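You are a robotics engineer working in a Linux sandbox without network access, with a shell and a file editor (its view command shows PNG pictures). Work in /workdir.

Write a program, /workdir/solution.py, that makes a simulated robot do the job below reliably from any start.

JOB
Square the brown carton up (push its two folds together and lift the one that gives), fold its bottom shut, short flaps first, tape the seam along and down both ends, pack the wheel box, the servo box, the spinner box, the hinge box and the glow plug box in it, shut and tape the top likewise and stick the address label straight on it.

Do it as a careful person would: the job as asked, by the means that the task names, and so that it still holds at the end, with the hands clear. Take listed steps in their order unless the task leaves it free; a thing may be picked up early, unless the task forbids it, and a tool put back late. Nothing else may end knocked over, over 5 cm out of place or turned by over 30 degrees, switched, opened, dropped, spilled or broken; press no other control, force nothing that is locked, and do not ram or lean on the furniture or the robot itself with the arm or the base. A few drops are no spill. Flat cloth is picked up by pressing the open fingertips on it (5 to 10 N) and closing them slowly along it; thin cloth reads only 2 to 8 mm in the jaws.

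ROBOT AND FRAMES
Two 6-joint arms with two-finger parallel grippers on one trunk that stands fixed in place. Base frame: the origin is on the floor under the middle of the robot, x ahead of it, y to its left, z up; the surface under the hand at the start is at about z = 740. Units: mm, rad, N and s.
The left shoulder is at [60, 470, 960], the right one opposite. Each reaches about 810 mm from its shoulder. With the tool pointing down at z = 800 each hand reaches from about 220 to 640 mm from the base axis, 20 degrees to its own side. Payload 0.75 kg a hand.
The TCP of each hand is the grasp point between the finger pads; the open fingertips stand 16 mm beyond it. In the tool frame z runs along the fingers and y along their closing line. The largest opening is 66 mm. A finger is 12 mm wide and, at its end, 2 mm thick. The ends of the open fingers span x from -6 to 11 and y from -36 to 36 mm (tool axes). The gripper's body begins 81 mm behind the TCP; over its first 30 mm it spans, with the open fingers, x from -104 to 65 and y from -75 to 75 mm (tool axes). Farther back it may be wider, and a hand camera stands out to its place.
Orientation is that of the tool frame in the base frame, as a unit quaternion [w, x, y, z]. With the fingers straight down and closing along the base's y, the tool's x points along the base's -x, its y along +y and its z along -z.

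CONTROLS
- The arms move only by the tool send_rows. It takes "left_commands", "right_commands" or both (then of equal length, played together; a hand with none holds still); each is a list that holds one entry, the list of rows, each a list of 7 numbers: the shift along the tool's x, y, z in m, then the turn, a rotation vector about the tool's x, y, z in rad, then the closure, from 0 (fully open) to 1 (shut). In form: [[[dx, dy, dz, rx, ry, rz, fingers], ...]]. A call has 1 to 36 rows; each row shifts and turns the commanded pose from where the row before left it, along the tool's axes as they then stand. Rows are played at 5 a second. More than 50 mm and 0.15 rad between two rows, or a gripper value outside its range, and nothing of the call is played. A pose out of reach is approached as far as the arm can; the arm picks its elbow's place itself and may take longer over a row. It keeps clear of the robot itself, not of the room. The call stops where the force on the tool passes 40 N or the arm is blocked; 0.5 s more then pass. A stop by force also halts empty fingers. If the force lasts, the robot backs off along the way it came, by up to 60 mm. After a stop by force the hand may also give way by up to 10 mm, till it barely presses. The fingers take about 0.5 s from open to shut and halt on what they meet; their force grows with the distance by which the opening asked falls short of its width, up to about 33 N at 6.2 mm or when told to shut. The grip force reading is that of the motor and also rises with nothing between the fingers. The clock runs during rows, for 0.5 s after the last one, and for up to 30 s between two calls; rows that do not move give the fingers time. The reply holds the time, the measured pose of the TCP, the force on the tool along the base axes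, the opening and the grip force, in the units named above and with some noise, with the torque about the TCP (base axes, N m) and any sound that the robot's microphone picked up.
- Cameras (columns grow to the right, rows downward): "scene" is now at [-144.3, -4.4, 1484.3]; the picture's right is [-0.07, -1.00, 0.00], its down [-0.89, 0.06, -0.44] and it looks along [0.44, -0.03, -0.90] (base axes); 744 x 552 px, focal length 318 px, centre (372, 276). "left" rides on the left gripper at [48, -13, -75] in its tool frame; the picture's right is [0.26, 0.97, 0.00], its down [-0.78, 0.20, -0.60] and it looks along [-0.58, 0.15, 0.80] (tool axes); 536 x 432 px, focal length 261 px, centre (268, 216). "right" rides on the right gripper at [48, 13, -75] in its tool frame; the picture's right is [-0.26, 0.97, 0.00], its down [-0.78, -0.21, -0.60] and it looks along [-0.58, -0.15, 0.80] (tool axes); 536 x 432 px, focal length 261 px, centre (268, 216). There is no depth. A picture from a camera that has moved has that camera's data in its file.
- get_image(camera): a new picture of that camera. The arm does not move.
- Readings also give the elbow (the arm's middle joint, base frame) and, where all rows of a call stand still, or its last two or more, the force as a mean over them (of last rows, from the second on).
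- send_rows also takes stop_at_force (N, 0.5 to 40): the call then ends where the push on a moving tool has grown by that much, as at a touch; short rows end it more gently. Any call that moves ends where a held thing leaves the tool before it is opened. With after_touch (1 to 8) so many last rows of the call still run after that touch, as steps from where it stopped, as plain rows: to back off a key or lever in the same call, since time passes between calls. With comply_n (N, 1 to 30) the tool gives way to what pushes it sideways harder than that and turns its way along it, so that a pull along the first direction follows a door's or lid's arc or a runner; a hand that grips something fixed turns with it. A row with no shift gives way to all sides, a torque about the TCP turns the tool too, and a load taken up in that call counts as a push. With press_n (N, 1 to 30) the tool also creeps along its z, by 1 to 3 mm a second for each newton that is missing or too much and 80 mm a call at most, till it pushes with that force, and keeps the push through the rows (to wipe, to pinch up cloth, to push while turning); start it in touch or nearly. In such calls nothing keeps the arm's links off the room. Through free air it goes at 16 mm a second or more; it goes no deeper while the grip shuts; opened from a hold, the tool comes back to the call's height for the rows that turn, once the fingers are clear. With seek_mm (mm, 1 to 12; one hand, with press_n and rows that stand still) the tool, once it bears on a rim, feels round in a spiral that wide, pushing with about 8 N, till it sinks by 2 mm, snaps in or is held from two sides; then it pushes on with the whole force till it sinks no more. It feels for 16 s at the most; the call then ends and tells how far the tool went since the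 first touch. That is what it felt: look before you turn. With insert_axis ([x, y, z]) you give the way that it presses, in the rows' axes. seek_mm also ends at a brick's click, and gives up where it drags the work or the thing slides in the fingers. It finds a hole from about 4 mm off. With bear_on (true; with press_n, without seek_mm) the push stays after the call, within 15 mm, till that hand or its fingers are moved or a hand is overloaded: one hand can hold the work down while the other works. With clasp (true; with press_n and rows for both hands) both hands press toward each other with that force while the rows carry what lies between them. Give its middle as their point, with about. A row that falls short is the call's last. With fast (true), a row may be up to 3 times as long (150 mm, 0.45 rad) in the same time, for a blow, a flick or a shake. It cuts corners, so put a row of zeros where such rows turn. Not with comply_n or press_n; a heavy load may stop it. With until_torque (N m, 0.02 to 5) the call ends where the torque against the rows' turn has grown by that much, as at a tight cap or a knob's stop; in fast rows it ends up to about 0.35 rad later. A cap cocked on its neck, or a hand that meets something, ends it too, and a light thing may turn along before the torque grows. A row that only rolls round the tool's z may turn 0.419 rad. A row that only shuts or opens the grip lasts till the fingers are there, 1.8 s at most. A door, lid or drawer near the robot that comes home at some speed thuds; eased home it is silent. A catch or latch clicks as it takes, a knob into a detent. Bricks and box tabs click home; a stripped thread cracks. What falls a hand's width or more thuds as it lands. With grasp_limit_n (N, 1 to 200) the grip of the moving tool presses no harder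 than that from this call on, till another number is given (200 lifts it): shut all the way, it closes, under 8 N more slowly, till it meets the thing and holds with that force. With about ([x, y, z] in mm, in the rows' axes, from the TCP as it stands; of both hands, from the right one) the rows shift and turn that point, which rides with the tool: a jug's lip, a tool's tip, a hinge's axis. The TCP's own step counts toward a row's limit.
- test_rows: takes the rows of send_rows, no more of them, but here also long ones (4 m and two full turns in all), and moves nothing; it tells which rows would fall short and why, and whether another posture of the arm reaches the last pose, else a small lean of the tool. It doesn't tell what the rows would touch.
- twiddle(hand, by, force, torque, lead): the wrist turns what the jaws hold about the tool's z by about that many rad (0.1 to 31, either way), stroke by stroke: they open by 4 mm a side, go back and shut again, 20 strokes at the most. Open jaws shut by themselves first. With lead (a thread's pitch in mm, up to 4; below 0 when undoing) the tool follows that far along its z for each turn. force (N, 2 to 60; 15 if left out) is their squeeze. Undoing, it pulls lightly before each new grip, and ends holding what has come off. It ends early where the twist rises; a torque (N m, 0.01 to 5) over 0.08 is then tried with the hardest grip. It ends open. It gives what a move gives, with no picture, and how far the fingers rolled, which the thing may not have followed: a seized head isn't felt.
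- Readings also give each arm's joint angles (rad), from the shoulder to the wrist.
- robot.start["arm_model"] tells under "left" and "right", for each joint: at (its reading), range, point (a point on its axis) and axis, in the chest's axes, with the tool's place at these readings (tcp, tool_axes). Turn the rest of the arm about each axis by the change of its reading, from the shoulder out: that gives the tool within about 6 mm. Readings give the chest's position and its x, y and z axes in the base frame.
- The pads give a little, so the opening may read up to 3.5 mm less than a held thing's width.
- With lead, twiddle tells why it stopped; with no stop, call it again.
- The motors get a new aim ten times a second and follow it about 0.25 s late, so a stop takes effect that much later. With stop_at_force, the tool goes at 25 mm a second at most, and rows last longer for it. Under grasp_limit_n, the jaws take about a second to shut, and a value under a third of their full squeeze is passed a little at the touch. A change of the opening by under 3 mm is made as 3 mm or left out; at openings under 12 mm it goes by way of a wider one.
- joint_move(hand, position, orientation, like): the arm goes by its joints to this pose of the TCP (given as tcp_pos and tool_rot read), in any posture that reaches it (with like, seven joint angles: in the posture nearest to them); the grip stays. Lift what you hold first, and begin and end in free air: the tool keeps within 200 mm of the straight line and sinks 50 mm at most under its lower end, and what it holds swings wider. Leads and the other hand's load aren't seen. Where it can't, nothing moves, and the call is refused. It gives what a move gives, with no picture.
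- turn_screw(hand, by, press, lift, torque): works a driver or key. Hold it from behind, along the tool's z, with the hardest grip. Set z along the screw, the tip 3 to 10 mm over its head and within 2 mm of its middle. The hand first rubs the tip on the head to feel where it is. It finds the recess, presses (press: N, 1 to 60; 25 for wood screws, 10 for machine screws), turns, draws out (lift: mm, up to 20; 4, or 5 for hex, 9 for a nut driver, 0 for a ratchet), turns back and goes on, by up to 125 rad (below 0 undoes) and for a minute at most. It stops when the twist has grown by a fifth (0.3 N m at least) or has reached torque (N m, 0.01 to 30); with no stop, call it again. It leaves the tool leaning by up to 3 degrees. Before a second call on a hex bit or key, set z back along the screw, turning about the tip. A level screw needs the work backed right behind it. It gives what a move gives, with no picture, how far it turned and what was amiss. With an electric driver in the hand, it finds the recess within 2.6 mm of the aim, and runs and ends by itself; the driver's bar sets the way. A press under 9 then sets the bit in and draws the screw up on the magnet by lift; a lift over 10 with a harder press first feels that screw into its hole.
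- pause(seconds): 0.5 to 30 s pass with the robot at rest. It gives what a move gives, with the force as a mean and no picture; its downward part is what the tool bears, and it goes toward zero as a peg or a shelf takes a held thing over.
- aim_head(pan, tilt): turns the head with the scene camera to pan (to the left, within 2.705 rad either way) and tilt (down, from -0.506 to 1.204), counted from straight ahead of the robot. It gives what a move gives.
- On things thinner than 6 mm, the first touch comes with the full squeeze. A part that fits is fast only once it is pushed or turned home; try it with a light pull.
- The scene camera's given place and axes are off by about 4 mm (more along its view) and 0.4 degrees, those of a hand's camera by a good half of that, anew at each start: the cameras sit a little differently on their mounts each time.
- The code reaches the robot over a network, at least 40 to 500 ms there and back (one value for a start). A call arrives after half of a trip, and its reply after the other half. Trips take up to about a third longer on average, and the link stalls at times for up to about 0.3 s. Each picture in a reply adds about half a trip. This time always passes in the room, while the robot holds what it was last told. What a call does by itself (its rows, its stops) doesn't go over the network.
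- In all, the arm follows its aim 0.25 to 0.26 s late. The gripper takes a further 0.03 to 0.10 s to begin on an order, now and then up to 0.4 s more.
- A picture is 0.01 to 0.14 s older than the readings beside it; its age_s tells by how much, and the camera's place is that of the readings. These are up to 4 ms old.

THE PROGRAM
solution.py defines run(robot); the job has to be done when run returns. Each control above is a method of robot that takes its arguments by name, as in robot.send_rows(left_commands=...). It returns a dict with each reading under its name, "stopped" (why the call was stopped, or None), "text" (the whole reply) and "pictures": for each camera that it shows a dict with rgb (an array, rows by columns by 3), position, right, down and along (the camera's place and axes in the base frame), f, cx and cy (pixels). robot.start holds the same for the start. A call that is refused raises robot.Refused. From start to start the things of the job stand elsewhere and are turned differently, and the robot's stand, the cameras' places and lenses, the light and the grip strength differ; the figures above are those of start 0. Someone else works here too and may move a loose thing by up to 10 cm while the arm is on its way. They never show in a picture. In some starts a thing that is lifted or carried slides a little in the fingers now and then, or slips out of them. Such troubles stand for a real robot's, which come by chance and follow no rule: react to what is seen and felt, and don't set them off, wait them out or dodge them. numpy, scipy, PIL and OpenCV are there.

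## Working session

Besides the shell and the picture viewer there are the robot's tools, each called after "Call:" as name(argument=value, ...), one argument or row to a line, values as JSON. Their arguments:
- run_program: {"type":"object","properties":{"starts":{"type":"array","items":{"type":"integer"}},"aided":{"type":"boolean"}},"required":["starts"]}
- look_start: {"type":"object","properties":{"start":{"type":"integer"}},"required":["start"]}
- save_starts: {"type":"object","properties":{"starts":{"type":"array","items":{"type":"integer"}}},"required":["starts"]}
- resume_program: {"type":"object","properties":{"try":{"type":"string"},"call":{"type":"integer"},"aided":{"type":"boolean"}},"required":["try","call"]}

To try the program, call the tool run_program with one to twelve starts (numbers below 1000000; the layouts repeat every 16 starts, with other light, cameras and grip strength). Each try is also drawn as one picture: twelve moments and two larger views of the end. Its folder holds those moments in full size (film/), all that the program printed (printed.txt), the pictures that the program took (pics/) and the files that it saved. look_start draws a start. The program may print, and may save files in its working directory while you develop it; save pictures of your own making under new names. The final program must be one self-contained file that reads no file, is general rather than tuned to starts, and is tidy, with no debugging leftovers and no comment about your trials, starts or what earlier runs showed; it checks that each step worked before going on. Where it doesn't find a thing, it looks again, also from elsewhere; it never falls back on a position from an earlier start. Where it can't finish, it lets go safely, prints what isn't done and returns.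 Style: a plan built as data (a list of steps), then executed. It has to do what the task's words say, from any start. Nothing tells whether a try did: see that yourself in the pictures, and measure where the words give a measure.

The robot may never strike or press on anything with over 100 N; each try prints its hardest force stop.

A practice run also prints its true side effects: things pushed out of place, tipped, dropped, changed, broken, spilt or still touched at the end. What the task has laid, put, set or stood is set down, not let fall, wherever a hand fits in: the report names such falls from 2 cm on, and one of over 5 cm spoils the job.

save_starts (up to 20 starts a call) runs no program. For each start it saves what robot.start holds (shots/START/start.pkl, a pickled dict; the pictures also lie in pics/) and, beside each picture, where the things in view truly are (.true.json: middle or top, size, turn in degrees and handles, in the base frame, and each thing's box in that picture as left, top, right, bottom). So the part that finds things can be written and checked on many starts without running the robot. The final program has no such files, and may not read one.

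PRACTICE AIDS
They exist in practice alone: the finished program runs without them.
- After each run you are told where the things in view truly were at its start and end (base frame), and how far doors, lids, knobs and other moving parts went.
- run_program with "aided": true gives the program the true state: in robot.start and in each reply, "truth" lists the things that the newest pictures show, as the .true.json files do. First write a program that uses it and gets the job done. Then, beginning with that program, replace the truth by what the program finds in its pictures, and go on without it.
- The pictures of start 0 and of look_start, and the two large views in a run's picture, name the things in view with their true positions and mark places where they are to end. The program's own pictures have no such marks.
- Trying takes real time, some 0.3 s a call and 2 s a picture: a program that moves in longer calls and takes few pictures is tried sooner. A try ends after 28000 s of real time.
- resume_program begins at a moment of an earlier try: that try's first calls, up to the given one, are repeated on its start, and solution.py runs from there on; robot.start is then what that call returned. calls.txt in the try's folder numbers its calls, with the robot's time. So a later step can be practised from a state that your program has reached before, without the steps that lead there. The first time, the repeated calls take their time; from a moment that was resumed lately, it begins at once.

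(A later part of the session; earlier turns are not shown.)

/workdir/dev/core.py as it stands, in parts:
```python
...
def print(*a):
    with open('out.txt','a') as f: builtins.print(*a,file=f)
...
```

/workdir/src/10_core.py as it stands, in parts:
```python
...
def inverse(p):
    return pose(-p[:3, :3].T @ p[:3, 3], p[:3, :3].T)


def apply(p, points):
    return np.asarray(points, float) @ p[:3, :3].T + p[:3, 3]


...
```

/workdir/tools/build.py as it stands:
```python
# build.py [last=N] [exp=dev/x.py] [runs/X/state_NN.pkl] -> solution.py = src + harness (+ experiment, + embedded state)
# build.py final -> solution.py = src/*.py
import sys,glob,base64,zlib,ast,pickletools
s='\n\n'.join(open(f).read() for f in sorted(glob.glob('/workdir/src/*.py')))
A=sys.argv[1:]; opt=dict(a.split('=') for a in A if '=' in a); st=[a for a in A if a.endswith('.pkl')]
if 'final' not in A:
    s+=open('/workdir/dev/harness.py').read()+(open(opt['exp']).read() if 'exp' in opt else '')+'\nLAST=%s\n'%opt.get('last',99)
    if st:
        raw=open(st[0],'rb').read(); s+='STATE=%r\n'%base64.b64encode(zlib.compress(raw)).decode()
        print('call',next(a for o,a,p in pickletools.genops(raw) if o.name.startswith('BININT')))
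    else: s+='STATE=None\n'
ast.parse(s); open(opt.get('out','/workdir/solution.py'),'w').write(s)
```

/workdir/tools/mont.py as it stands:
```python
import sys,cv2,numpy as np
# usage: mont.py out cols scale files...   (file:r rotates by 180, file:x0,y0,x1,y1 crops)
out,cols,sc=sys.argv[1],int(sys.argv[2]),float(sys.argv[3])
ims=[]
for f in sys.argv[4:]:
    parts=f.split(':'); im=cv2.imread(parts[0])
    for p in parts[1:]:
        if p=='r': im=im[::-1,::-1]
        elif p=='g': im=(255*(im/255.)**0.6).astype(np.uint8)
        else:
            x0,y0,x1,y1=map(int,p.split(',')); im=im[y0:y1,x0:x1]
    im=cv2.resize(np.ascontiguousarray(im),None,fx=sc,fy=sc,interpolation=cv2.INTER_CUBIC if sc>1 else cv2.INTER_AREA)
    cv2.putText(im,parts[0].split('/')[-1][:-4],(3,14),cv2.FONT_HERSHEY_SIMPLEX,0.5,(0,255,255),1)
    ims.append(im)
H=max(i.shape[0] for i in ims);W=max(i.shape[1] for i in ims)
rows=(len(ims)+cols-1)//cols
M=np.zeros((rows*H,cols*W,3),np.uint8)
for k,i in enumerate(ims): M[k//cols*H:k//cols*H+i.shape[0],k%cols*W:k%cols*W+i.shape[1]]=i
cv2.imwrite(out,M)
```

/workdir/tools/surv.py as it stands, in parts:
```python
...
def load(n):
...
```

```bash
cd /workdir; M=1 L=1 W=200 tools/brief 64 1 8 8 | head -24; M=1 L=1 W=200 tools/brief 64 9 21 21 | head -22; ls runs/064_start1/v*.png | tail -4
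```

```text
== 8 tape the bottom (call 101, 250s, cpu 26)
 way hold_on_both_flaps l {tilt: 42, facing: 1} cost 2.8 slack 0.46 q5 0.42 q3 1.45 {}
 m 102 258s l[342 -39 995] e[-0 0.2 -2.1] 0.5 F[0 0 2] w66.0
 look v039s 103 bbf=46 bw=92 fbf=44 ftf=1 lbf=90 ltf=0 lw=87 rbf=90 ton[322.0, -135.0, 866.0] -47.0 90
 m 104 262s l[342 -39 909] e[-0.8 -5.4 22.2] 2.7 F[-4 3 16] w65.1
 m 105 263s r[519 -221 1150] e[4.1 -0.6 -8.5] 1.2 F[-4 0 -6] w21.6
 m 106 264s r[519 -221 1082] e[0.9 -1.9 -8.1] 1.1 F[2 0 0] w21.6
 m 107 265s r[519 -221 1082] e[1.2 0.4 -5.2] 0.5 F[-2 0 -8] w21.6
 m 108 266s r[519 -221 1082] e[0.5 0.9 -4.7] 0.7 F[0 1 -7] w21.6
 TEXT 109 [heard: rip]
 m 109 271s r[481 -180 1098] e[4.4 -4.6 -7.4] 3.0 F[3 -2 -9] w21.9
 TEXT 110 [heard: rip, rip]
 m 110 276s r[408 -103 1114] e[1.2 -1.4 6.4] 1.4 F[-3 -6 -1] w24.3
 m 111 277s l[342 -19 969] e[0.4 -1.1 -2.3] 0.3 F[0 -1 -4] w66.0
 way hold_beside_the_seam l {lean: 0.6} cost 1.6 slack 0.55 q5 1.00 q3 1.19 {}
 TEXT 112 [heard: rip]
 m 112 280s l[441 -24 1059] e[1 1.2 -2] 0.6 F[-4 5 1] w0.0
 m 114 284s l[403 -13 980] e[0.9 0.9 -0.2] 0.4 F[-8 6 0] w0.0
 m 115 286s l[403 -13 914] e[-0.3 -2.6 14.9] 1.6 F[1 2 13] w0.0
 TEXT 116 [heard: rip, rip, rip, rip]
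 TEXT 117 [heard: snap, rip]
 m 118 305s r[232 84 1085] e[-0.7 -0.6 -10.5] 1.5 F[-1 1 -9] w21.9
 m 119 307s l[403 -13 980] e[-1 -0.9 -4.8] 0.5 F[0 -1 -4] w0.0
 m 120 311s l[586 101 1166] e[0.6 0.3 -2.6] 0.4 F[7 -4 -1] w0.0
== 21 tape the top (call 255, 594s, cpu 45)
 way hold_on_both_flaps l {tilt: 50, facing: 1} cost 1.6 slack 0.62 q5 0.35 q3 1.70 {}
 m 256 596s l[399 -79 1024] e[-1 1.1 -2.2] 0.4 F[5 -6 -3] w65.9
 m 258 599s l[352 -28 920] e[0.2 -1.8 -2.6] 0.5 F[1 0 2] w65.9
 look v078s 259 bbf=90 btf=36 bw=90 ftf=46 lbf=89 ltf=88 lw=89 rtf=86 ton[456.0, -18.0, 792.0] -45.0 90
 m 260 602s l[352 -28 834] e[1.7 -7.1 19.6] 2.2 F[1 -1 13] w65.9
 m 261 603s r[543 -199 1152] e[-1.8 4.8 -9.4] 1.6 F[-4 -2 -6] w21.8
 m 262 605s r[543 -199 1009] e[-3.8 0.8 -7.2] 1.4 F[0 0 -1] w21.8
 m 263 606s r[543 -199 1009] e[-1.1 0 -6.4] 0.8 F[1 0 -7] w21.8
 m 264 607s r[543 -199 1009] e[0.4 0.6 -3.7] 0.5 F[0 -1 -7] w21.8
 m 265 611s r[502 -161 1025] e[5.4 -5.2 -4.5] 2.5 F[3 -2 -10] w21.8
 TEXT 266 [heard: rip, rip, rip]
 m 266 616s r[425 -88 1042] e[-0.6 1.6 12.8] 2.1 F[0 -3 5] w21.8
 m 267 617s l[352 -8 894] e[-0.6 -0.5 -2.1] 0.1 F[3 -6 -3] w65.9
 way hold_beside_the_seam l {lean: 0.6} cost 1.3 slack 0.47 q5 0.80 q3 1.36 {}
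 m 268 619s l[364 -24 900] e[-1 1.6 -1.5] 0.5 F[-2 4 2] w0.0
 m 270 622s l[414 0 906] e[0.4 0.2 -3.1] 0.3 F[-7 5 1] w0.0
 m 271 624s l[414 0 840] e[2.3 -3.2 13.1] 1.3 F[0 2 11] w0.0
 TEXT 272 [heard: rip, rip, rip, rip]
 TEXT 273 [heard: rip, snap, rip]
 m 274 642s r[237 87 1012] e[-3.9 2.3 -6.8] 1.4 F[0 11 -4] w22.1
 TEXT 275 [heard: snap]
runs/064_start1/v101s.png
runs/064_start1/v102s.png
runs/064_start1/v103l.png
runs/064_start1/v104r.png
```

```bash
cd /workdir; L=1 W=120 tools/brief 64 1 8 8 | grep look; L=1 W=120 tools/brief 64 9 21 21 | grep look | head -4; R=runs/064_start1; python3 tools/mont.py v/a.png 2 1.3 $R/v103l.png:r $R/v104r.png:r
```

```text
 look v039s 103 bbf=46 bw=92 fbf=44 ftf=1 lbf=90 ltf=0 lw=87 rbf=90 ton[322.0, -135.0, 866.0] -47.0 90
 look v040s 125 bbf=90 fbf=89 ftf=1 lbf=90 lw=87 ton[322.0, -134.0, 866.0] -48.0 90 ide[379.0, -82.0, 911.0] -48.0 None
 look v041s 126 bbf=90 fbf=89 ftf=1 lbf=90 lw=87 ton[322.0, -134.0, 866.0] -48.0 90 ide[379.0, -82.0, 911.0] -48.0 None
 look v042s 128 bbf=90 fbf=89 ftf=1 lbf=90 ltf=0 lw=87 ton[322.0, -134.0, 866.0] -48.0 90 ide[379.0, -82.0, 911.0] -48.0
 look v043s 148 bbf=90 fbf=89 ftf=0 lbf=90 lw=87 ton[323.0, -136.0, 866.0] -48.0 90 ide[380.0, -85.0, 911.0] -48.0 None
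 look v044s 149 bbf=90 fbf=89 ftf=0 lbf=90 lw=87 ton[323.0, -136.0, 866.0] -48.0 90 ide[380.0, -85.0, 911.0] -48.0 None
 look v078s 259 bbf=90 btf=36 bw=90 ftf=46 lbf=89 ltf=88 lw=89 rtf=86 ton[456.0, -18.0, 792.0] -45.0 90
 look v079s 279 btf=90 bw=90 ftf=90 ltf=90 rtf=90 rw=89 ton[456.0, -18.0, 792.0] -45.0 90
 look v080s 280 btf=90 bw=90 ftf=90 ltf=90 rtf=90 rw=89 ton[456.0, -18.0, 792.0] -45.0 90
 look v081s 284 btf=90 bw=90 fbf=90 ftf=90 lbf=89 ltf=90 lw=89 rtf=90 ton[456.0, -18.0, 792.0] -45.0 90
```

```bash
cd /workdir; R=runs/064_start1; Q=runs/064_start9; python3 tools/mont.py v/b.png 3 2.6 $R/v041s.png:g:300,240,470,400 $R/v044s.png:g:300,240,470,400 $Q/v080s.png:g:300,240,470,400
```

```text
(no output)
```

View /workdir/v/a.png

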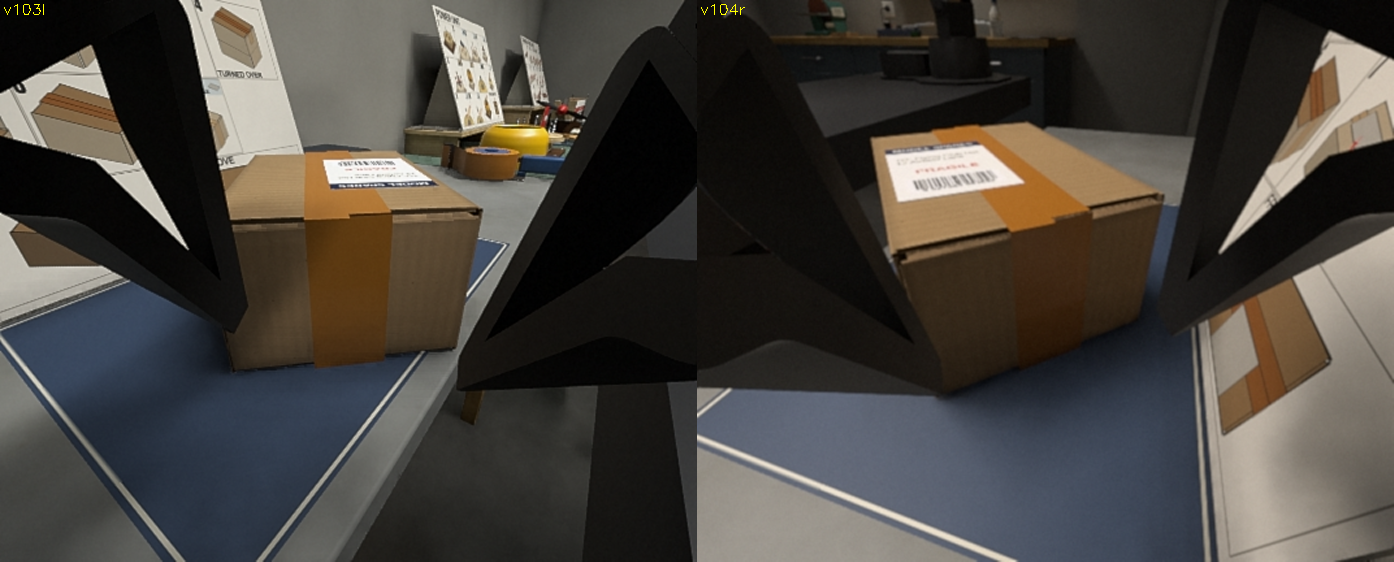

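View /workdir/v/b.png

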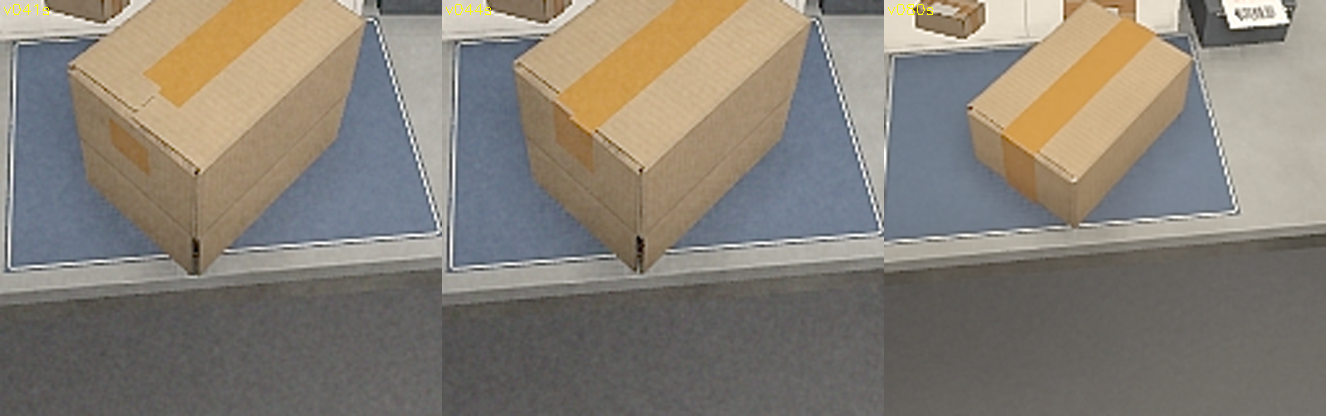

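```bash
cd /workdir
M=1 W=200 tools/brief 64 0 0 0 | head -9; echo; M=1 W=200 tools/brief 64 1 22 22 | head -12; for s in 3 10 14 15; do M=1 L=1 W=200 tools/brief 64 $s 4 4 | head -10 | grep -v "^==" ; done
```

```text
== 0 survey the bench (call 0, 0s, cpu 0)
 m 4 6s l[330 420 1080] e[-0.2 1.5 1.5] 0.5 F[6 0 3] w66.0 r[330 -420 1080] e[0 -1.5 2.2] 0.7 F[7 1 4] w66.0
 m 6 14s l[301 -59 954] e[-2.1 -1.7 -1.1] 0.4 F[-2 11 0] w66.0 r[300 -312 955] e[0.1 -0.1 1.6] 1.0 F[3 6 -2] w66.0
 TEXT 9 ["right hand out of reach, approached as far as the arm can: row 9 (row 9: the arm would meet the robots body; short by 7.0 mm and 0.052 rad)"]
 TROUBLE a move was cut short: right hand out of reach, approached as far as the arm can
 m 9 17s l[215 114 969] e[0.2 0.6 3.5] 0.4 F[1 -7 1] w66.0 r[217 -487 970] e[3.9 -1.6 -3] 2.8 F[3 1 4] w66.0
 m 10 20s l[301 -59 954] e[-2.8 -0.9 13.4] 1.9 F[0 11 -1] w66.0 r[300 -312 955] e[-2.6 1.9 4.5] 0.6 F[-2 -6 0] w66.0
 CHECK FAILED survey the bench
 m 16 31s l[330 420 1080] e[-0.6 -1.4 2.3] 0.8 F[6 -1 2] w66.0 r[330 -420 1080] e[-0.9 -0.1 0.3] 0.6 F[-6 -2 -4] w66.0

== 22 put the tape gun back after the top (call 333, 813s, cpu 51)
 m 334 815s r[516 -227 1152] e[-3.2 2.5 -2.6] 0.8 F[-8 -3 -7] w21.9
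 TEXT 335 [stopped in row 34 (right hand): the held thing left the tool; the commanded pose is now the measured one]
 TROUBLE a move was cut short: stopped in row 34 (right hand): the held thing left the tool; the commanded pose is now the measured one
 m 335 823s r[428 -574 764] e[23.6 -13.4 195.6] 51.0 F[-4 1 -2] w0.0
 m 336 831s l[330 420 1080] e[-2.5 -0.8 -0.5] 0.2 F[0 0 1] w0.0 r[516 -227 1152] e[-3.2 2.4 7.1] 1.2 F[-8 -2 -5] w0.0
 CHECK FAILED put the tape gun back after the top
 m 340 834s r[516 -227 1152] e[-0.6 -0.7 -0.4] 0.3 F[1 1 3] w0.0
 m 342 846s r[428 -574 764] e[17.8 -1.3 27.2] 4.6 F[-6 8 35] w0.0
 m 343 848s r[428 -574 764] e[17.5 -0.4 26.2] 4.9 F[-1 6 30] w39.6
 m 344 849s r[423 -575 824] e[1.3 -2.9 0.9] 0.5 F[6 -3 -4] w39.9
 m 345 854s r[330 -420 1080] e[-0.7 0.1 2.4] 0.7 F[1 0 -4] w39.9
 way lift_by_the_flap r {tilt: 15, lag: 10, swerve: 10, facing: -1} cost 6.8 slack 0.51 q5 0.42 q3 0.67 {}
 m 60 118s r[515 -148 977] e[-0.3 0.3 -1.9] 0.6 F[6 4 -4] w43.6
 m 62 121s r[309 -73 908] e[-0.5 -0 -0.4] 0.2 F[0 2 2] w43.6
 look v026s 63 bbf=0 bw=94 fbf=0 ftf=0 lbf=0 ltf=0 lw=85 rbf=0 ton[465.0, -59.0, 742.0] -89.0 0 ide[421.0, -59.0, 818.0] -89.0 None
 m 64 123s r[357 -63 895] e[-1 -0.5 0.1] 0.2 F[-1 -6 3] w43.6
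 m 65 124s r[357 -63 895] e[-0 4 6.2] 1.6 F[-2 -2 8] w4.3
 m 66 129s r[430 -31 976] e[-1.9 -0.3 15.3] 1.4 F[1 1 1] w2.5
 m 67 131s r[430 -31 976] e[-2.9 1.2 13.3] 1.5 F[5 6 4] w35.6
 m 68 132s r[430 -42 1020] e[-0.8 -1.5 2.5] 0.4 F[-2 -3 -5] w35.5
 way lift_by_the_flap r {tilt: 15, lag: 17, swerve: 10, facing: -1} cost 9.1 slack 0.45 q5 0.31 q3 0.64 {}
 m 90 203s r[363 -91 908] e[0.1 1 -1.2] 0.5 F[0 1 1] w44.2
 look v029s 91 bbf=1 bw=93 fbf=0 lbf=0 ltf=0 lw=86 rbf=0 rw=86 ton[518.0, -75.0, 742.0] -88.0 0 ide[473.0, -77.0, 818.0] -88.0 None
 m 92 206s r[410 -80 895] e[-1.6 2.1 -0.6] 0.2 F[-3 -4 1] w44.2
 m 93 208s r[410 -80 895] e[0.5 6.3 8] 1.4 F[-3 -4 8] w3.5
 m 94 213s r[478 -31 976] e[-1.8 2.8 18.6] 1.5 F[3 1 4] w2.4
 m 95 215s r[478 -31 976] e[-1.7 3.2 15.3] 1.4 F[2 3 3] w36.5
 m 96 216s r[475 -45 1018] e[-1.4 3.4 -3] 0.2 F[-1 0 -4] w36.5
 look v030s 97 bbf=1 btf=0 bw=91 fbf=0 lbf=0 ltf=0 lw=88 rbf=0 ton[402.0, -144.0, 866.0] -38.0 90 ide[449.0, -83.0, 911.0] -38.0 None
 way lift_by_the_flap r {tilt: 15, lag: 17, swerve: 10, facing: -1} cost 7.6 slack 0.44 q5 0.46 q3 0.63 {}
 m 48 113s r[466 24 1040] e[0.4 0.9 -5.5] 0.4 F[7 5 -3] w43.8
 m 50 117s r[325 -34 908] e[0.8 2 0.9] 0.4 F[1 0 2] w43.8
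 look v025s 51 bbf=0 bw=95 fbf=0 ftf=0 lbf=0 ltf=0 lw=84 rbf=0 ton[475.0, 17.0, 742.0] -75.0 0 ide[432.0, 5.0, 818.0] -75.0 None
 m 52 119s r[369 -13 895] e[-1 0.4 -1.1] 0.3 F[-3 -6 3] w43.8
 m 53 121s r[369 -13 895] e[0.1 4 3.7] 1.3 F[-4 -5 8] w6.3
 m 54 125s r[479 -33 976] e[1.2 1 13.9] 1.7 F[11 9 9] w2.5
 m 55 127s r[479 -33 976] e[-0.4 -0.4 9.4] 1.1 F[8 7 3] w35.9
 m 56 128s r[476 -47 1018] e[0.4 0.4 -5.9] 0.2 F[-1 1 -4] w35.7
 way lift_by_the_flap r {tilt: 15, lag: 10, swerve: 10, facing: -1} cost 6.6 slack 0.51 q5 0.47 q3 0.67 {}
 m 46 117s r[410 -13 958] e[-0.4 -1.7 -0.6] 0.8 F[-4 -4 3] w43.9
 m 48 121s r[313 -21 907] e[-0.7 1.7 -2.1] 0.4 F[0 2 2] w43.9
 look v025s 49 bbf=0 bw=95 fbf=0 ftf=0 lbf=0 ltf=0 lw=85 rbf=0 ton[470.0, -11.0, 742.0] -90.0 0 ide[425.0, -11.0, 818.0] -90.0 None
 m 50 123s r[360 -13 895] e[-1.4 -0.6 -1] 0.3 F[-2 -7 2] w43.9
 m 51 125s r[360 -13 895] e[1.3 3.5 8.3] 1.6 F[-2 -3 8] w3.6
 m 52 130s r[432 -34 976] e[-1.5 -1.2 12.8] 1.0 F[-4 -6 -1] w2.3
 m 53 132s r[432 -34 976] e[-1 0.3 12.8] 1.5 F[3 4 3] w36.5
 m 54 134s r[432 -45 1020] e[-0.7 -0.1 6] 0.8 F[-4 -4 -5] w36.3
```

```bash
cd /workdir; cat > tools/gunin.py <<'EOF'
# gunin.py RUN START : true gun centre in the believed gun frame for each picture
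import sys,glob,pickle,numpy as np
exec(open('/workdir/src/10_core.py').read())
np.set_printoptions(precision=1,suppress=True,linewidth=200)
for f in sorted(glob.glob('/workdir/runs/%03d_start%s/v*.pkl'%(int(sys.argv[1]),sys.argv[2]))):
    d=pickle.load(open(f,'rb')); t=d['truth'].get('blue tape gun')
    if t and ('tape' in d['step'] or len(sys.argv)>3):
        G=d['at'][1]@inverse(d['grasp'][1]); print(f[-9:-4],d['step'][:22],apply(inverse(G),t['centre']),{k:v for k,v in t.items() if k not in('name','box','size','handles')})
EOF
python3 tools/gunin.py 64 1; python3 tools/gunin.py 64 9 | grep "tape the"; python3 tools/gunin.py 59 2 | grep "tape the"
```

```text
v037r take the tape gun for  [ 22.5 -26.4 158.9] {'centre': [463.0, -544.0, 769.0], 'yaw': 11.0, 'tilt': 0, 'foot_top_z': [740.0, 798.0]}
v038s take the tape gun for  [ 22.5 -26.4 158.9] {'centre': [463.0, -544.0, 769.0], 'yaw': 11.0, 'tilt': 0, 'foot_top_z': [740.0, 798.0]}
v039s tape the bottom [94.3 17.4  0.7] {'centre': [530.0, -238.0, 1089.0], 'yaw': -136.0, 'tilt': 88, 'foot_top_z': [935.0, 1244.0]}
v040s tape the bottom [98.4 14.7 -0.3] {'centre': [525.0, -233.0, 1090.0], 'yaw': 131.0, 'tilt': 90, 'foot_top_z': [935.0, 1245.0]}
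v041s tape the bottom [98.4 15.4 -1.1] {'centre': [526.0, -233.0, 1090.0], 'yaw': 130.0, 'tilt': 90, 'foot_top_z': [935.0, 1245.0]}
v042s tape the bottom [98.3 15.2 -0. ] {'centre': [526.0, -233.0, 1091.0], 'yaw': 129.0, 'tilt': 90, 'foot_top_z': [936.0, 1246.0]}
v043s tape the bottom [103.8  15.4  -1.2] {'centre': [525.0, -236.0, 1085.0], 'yaw': 109.0, 'tilt': 91, 'foot_top_z': [930.0, 1241.0]}
v044s tape the bottom [102.8  15.4  -1.2] {'centre': [525.0, -236.0, 1086.0], 'yaw': 109.0, 'tilt': 91, 'foot_top_z': [930.0, 1241.0]}
v045s put the tape gun back  [-137.2 -135.2  317.4] {'centre': [474.0, -549.0, 769.0], 'yaw': 11.0, 'tilt': 0, 'foot_top_z': [740.0, 798.0]}
v089s take the tape gun for  [-139.8 -130.9  314.1] {'centre': [474.0, -549.0, 769.0], 'yaw': 11.0, 'tilt': 0, 'foot_top_z': [740.0, 798.0]}
v090r take the tape gun for  [  8.7 -35.3 158.4] {'centre': [474.0, -549.0, 769.0], 'yaw': 11.0, 'tilt': 0, 'foot_top_z': [740.0, 798.0]}
v091s tape the top [92.4 16.6  3.3] {'centre': [520.0, -242.0, 1092.0], 'yaw': -154.0, 'tilt': 88, 'foot_top_z': [937.0, 1247.0]}
v092s tape the top [96.9 14.9  0.1] {'centre': [519.0, -239.0, 1092.0], 'yaw': 72.0, 'tilt': 93, 'foot_top_z': [936.0, 1248.0]}
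v093s tape the top [96.9 14.9  0.1] {'centre': [519.0, -239.0, 1092.0], 'yaw': 72.0, 'tilt': 93, 'foot_top_z': [936.0, 1248.0]}
v095s put the tape gun back  [ -36.3 -256.5  312.6] {'centre': [368.0, -675.0, 769.0], 'yaw': 8.0, 'tilt': 0, 'foot_top_z': [740.0, 798.0]}
v038s tape the bottom [92.7 20.8 -3. ] {'centre': [554.0, -206.0, 1088.0], 'yaw': -138.0, 'tilt': 87, 'foot_top_z': [933.0, 1244.0]}
v039s tape the bottom [96.  19.1 -5.1] {'centre': [553.0, -203.0, 1098.0], 'yaw': 138.0, 'tilt': 90, 'foot_top_z': [943.0, 1254.0]}
v040s tape the bottom [96.  19.1 -5.1] {'centre': [553.0, -203.0, 1098.0], 'yaw': 137.0, 'tilt': 90, 'foot_top_z': [943.0, 1254.0]}
v078s tape the top [93.9 21.  -3.2] {'centre': [554.0, -210.0, 1088.0], 'yaw': -179.0, 'tilt': 89, 'foot_top_z': [933.0, 1243.0]}
v079s tape the top [95.4 18.4 -3.3] {'centre': [556.0, -213.0, 1095.0], 'yaw': 149.0, 'tilt': 90, 'foot_top_z': [939.0, 1250.0]}
v080s tape the top [95.4 18.4 -3.3] {'centre': [556.0, -213.0, 1095.0], 'yaw': 149.0, 'tilt': 90, 'foot_top_z': [939.0, 1250.0]}
v081s tape the top [96.8 18.7 -3. ] {'centre': [557.0, -213.0, 1095.0], 'yaw': 146.0, 'tilt': 90, 'foot_top_z': [940.0, 1251.0]}
v082s tape the top [99.3 18.2 -5. ] {'centre': [554.0, -214.0, 1092.0], 'yaw': 103.0, 'tilt': 91, 'foot_top_z': [936.0, 1249.0]}
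v083s tape the top [99.3 18.2 -5. ] {'centre': [554.0, -214.0, 1092.0], 'yaw': 103.0, 'tilt': 92, 'foot_top_z': [936.0, 1249.0]}
v084s tape the top [99.4 18.7 -4.7] {'centre': [555.0, -214.0, 1093.0], 'yaw': 99.0, 'tilt': 92, 'foot_top_z': [937.0, 1250.0]}
v085s tape the top [103.7  18.9  -3.8] {'centre': [555.0, -214.0, 1085.0], 'yaw': 82.0, 'tilt': 92, 'foot_top_z': [928.0, 1241.0]}
v086s tape the top [103.7  18.9  -3.8] {'centre': [555.0, -214.0, 1085.0], 'yaw': 82.0, 'tilt': 92, 'foot_top_z': [928.0, 1241.0]}Traceback (most recent call last):
  File "/workdir/tools/gunin.py", line 8, in <module>
    G=d['at'][1]@inverse(d['grasp'][1]); print(f[-9:-4],d['step'][:22],apply(inverse(G),t['centre']),{k:v for k,v in t.items() if k not in('name','box','size','handles')})
                         ~~~~~~~~~~^^^
TypeError: 'NoneType' object is not subscriptable
```

```bash
cd /workdir; R=runs/064_start1; L=1 W=100 tools/brief 64 1 22 22; python3 tools/mont.py v/a.png 3 1.6 $R/v093s.png:g:380,150,744,450 $R/v094s.png:g:380,150,744,450 $R/v095s.png:g:380,150,744,450; sed -n '333,348p' $R/calls.txt | cut -c1-200
```

```text
== 22 put the tape gun back after the top (call 333, 813s, cpu 51)
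 TEXT 335 [stopped in row 34 (right hand): the held thing left the tool; the commanded pose is now t
 TROUBLE a move was cut short: stopped in row 34 (right hand): the held thing left the tool; the com
 look v094s 339 btf=90 bw=92 ftf=90 ltf=90 rtf=90 rw=87 ton[437.0, -36.0, 792.0] -49.0 90 ide[379.0,
 CHECK FAILED put the tape gun back after the top
 look v095s 346 btf=90 bw=92 ftf=90 rbf=89 rtf=90 rw=87 ton[437.0, -36.0, 792.0] -49.0 90 ide[379.0,
333 813.7 s get_image
334 814.9 s send_rows
335 822.7 s send_rows
336 830.8 s send_rows
337 831.8 s joint_move
338 832.8 s joint_move
339 833.0 s get_image
340 834.3 s send_rows
341 842.3 s send_rows
342 846.0 s send_rows
343 847.8 s send_rows
344 848.9 s send_rows
345 854.3 s send_rows
346 854.5 s get_image
347 855.1 s get_image
348 855.6 s get_image
```

View /workdir/v/a.png

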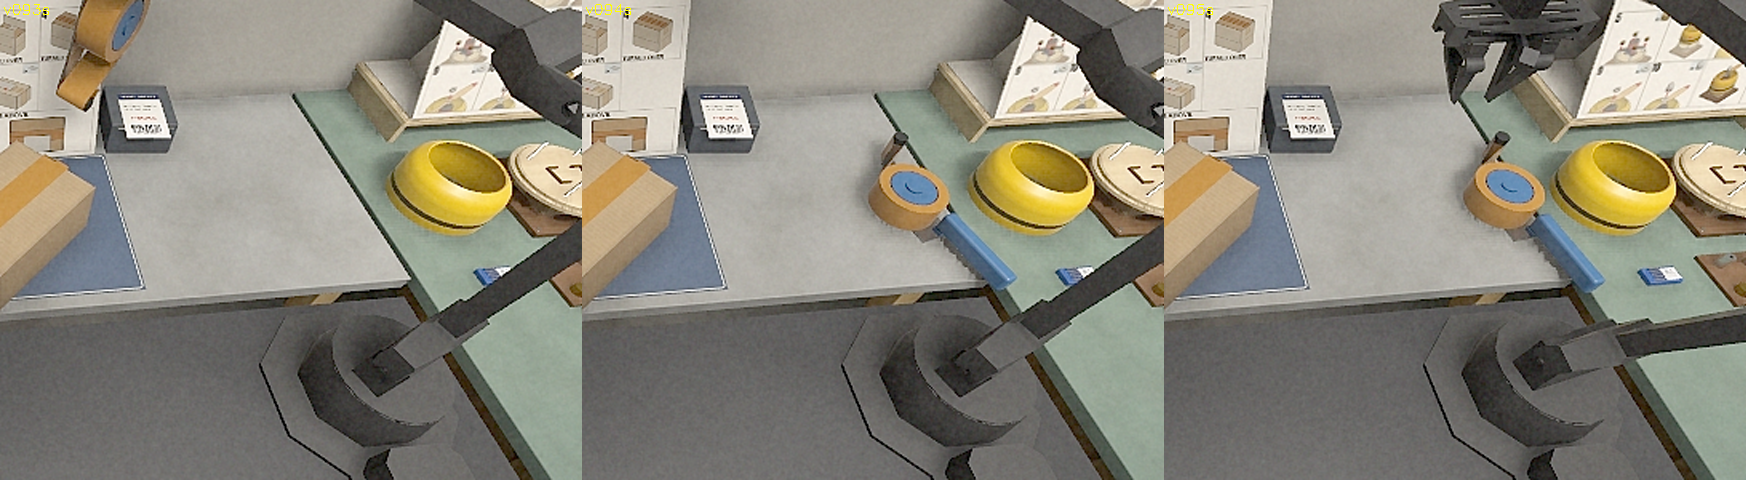

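```bash
cd /workdir; cat tools/ed.py; cat tools/dry.py | head -70
```

```text
def sub(f,*pairs):
    f='/workdir/'+f; s=open(f).read()
    for a,b in zip(pairs[::2],pairs[1::2]):
        assert s.count(a)==1,(f,a,s.count(a)); s=s.replace(a,b)
    open(f,'w').write(s)
# dry.py [layouts...]: kinematic dry run of the plan with perfect perception; prints chosen ways and troubles
import sys,os,pickle,subprocess,time
sys.path.insert(0,'/workdir/tools'); from surv import load,MATS,START
subprocess.run(['python3','/workdir/tools/build.py','out=/tmp/dry_%d.py'%os.getpid()]); os.chdir('/tmp')
G={'__name__':'sol'}; exec(open('/tmp/dry_%d.py'%os.getpid()).read(),G); globals().update({k:v for k,v in G.items() if k not in('load','__name__')})
LOG=[]; G['log']=lambda *a:LOG.append(' '.join(map(str,a))); G['save']=lambda *a:None
def put(a,q): a.aim=a.joints=np.array(q); a.read_pose=a.ideal(q)
def play(self,tracks,widths=None):
    n=max(len(t) for t in tracks.values()); self.robot.t+=n*.2+.8
    for a,t in tracks.items():
        t=np.array(t); j=np.abs(np.diff(t,axis=0,prepend=[a.aim])).max()
        if j>.9: LOG.append(f'   JUMP {a.side} {j:.2f}')
        put(a,t[-1]); w=(widths or {}).get(a)
        if w is not None:
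            a.width=min(66,float(np.ravel(w)[-1]))
            if a.width==0 and n==4:
                tip=apply(a.goal,TIP); a.width=2.5
                for k,(f,lie) in self.boxes.items():
                    if norm(tip-f[:3,3])<45: a.width=lie[int(abs(a.goal[:3,1]@f[:3,1])>.7)]-2
                if norm(tip-apply(self.gun,HELD_AT))<30: a.width=21.6
def call(self,c,**k):
    self.robot.t+=k.get('seconds',0)
def byj(self,a,q): put(a,q); LOG.append('   joint_move '+a.side); self.robot.t+=2
Body.play=play; Body.call=call; Body.go_by_joints=byj; Body.settle=lambda *a,**k:None
Cell.look=lambda s,a=None:None; Cell.see_carton=lambda s,*a:s.carton; Cell.carton_stays=lambda s:True
Cell.see_box=Cell.see_gun=Cell.see_label=lambda *a:None; Cell.box_in=lambda s,v,n,r:s.boxes[n]
G["find_gun"]=G["find_label"]=lambda *a:None
_ch=Body.choose
def why(self,action,**det):
    try: return _ch(self,action,**det)
    except Trouble:
        make,sides,width,touched,shared,options=action; arms=[getattr(self,k) for k in sides]; obstacles=self.obstacles(*touched)
        for _,common in shared[:2]:
          for a in arms:
            for _,o in options[:int(os.environ.get('N',6))]:
                run=make(self,a,**o,**common,**det); W=a.ways(run)
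                if not run: continue
                if W: LOG.append(f'  why {a.side[0]} {o} '+' | '.join('awk %.0f '%w+str({k:round(v) for k,v in self.gaps(a,t,width,obstacles,[self.other(a).aim] if len(arms)==1 else ()).items() if v<0}) for w,t in W)); continue
                bad=[i for i,p in enumerate(run) if not a.postures(p)]
                if bad: LOG.append(f'  why {a.side[0]} {o} out of reach at {bad}'); continue
                out=[]
                for q in a.postures(run[0]):
                    q=wrap(q); dense=run[:1]+[blend(x,y,k/3) for x,y in zip(run,run[1:]) for k in(1,2,3)]
                    for i,p in enumerate(dense):
                        q=min([q+wrap(k-q) for k in a.postures(p)] or [q*9],key=lambda k:np.abs(k-q).sum())
                        if a.slack(q)<.02: out.append(f'limit at {i/3:.1f} {q.round(2).tolist()}'); break
                LOG.append(f'  why {a.side[0]} {o} {out}')
        raise
Body.choose=why
def layout(n):
    from lay import things
    try: T=load(n)[2]
    except Exception: T={**load({7:2,11:2,13:2}[n])[2],**things(n)}
    S=START(n)
    class Rb: start=S; Refused=KeyError; n=0; t=0; k=0
    c=Cell(Rb()); c.mat=on_bench(*MATS[n],0); t=things(n)['brown carton']
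    c.carton=Carton('lying',(*(vec(*t['centre'])+75*heading(rad(t['yaw'])))[:2],rad(t['yaw']+90)),FLAT)
    for k in BOXES: c.boxes[k]=on_bench(*things(n)[k]['centre'][:2],rad(things(n)[k]['yaw'])),BOXES[k][0]
    t=T.get('blue tape gun',{}); c.gun=pose(t['handles'][0],rot_z(rad(t['yaw']))) if 'handles' in t and n not in(7,11,13) else pose(vec(*MATS[n],0)+(-53,-458,769),rot_z(rad(5)))
    t=T['address label']; c.label=pose(t['centre'],rot_z(rad(t['yaw']+90))); c.park(); return c
if __name__=='__main__':
  first,last=eval(os.environ.get('STEPS','2,99')); LIM=float(os.environ.get('LIM',9))
  for n in map(int,sys.argv[1:]) if sys.argv[1:] else range(16):
    c=layout(n); t0=time.process_time(); print(f'##### {n} mat',MATS[n],'gun',plan_of(c.gun).round(1)); 
    for k,s in list(enumerate(PLAN))[first:last]:
        LOG.clear(); t1=time.process_time(); ok=True
        try: s.act(c,*s.details)
        except Trouble: ok=False
        for l in LOG:
            if not l.startswith('   way') or float(l.split('cost ')[1].split()[0])>LIM: print(k,l.replace("'","").replace('array',''))
```

```bash
cd /workdir; ls runs/064_start3/pics | head -5; cat runs/064_start3/pics/$(ls runs/064_start3/pics | grep json | head -1) | head -c 600; echo; ls runs/064_start3/ | grep -v "^v"
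```

```text
000_left.json
000_left.png
000_right.json
000_right.png
000_scene.json
{"position": [302.7, 215.7, 1087.6], "right": [-0.2547, 0.9669, 0.0115], "down": [0.7813, 0.1987, 0.5917], "along": [0.5698, 0.1598, -0.806], "f": 261.4, "cx": 268.0, "cy": 216.0, "age_s": 0.053}
calls.txt
film
film.png
out.txt
pics
printed.txt
solution.py
state_01.pkl
state_02.pkl
state_03.pkl
state_04.pkl
state_05.pkl
```

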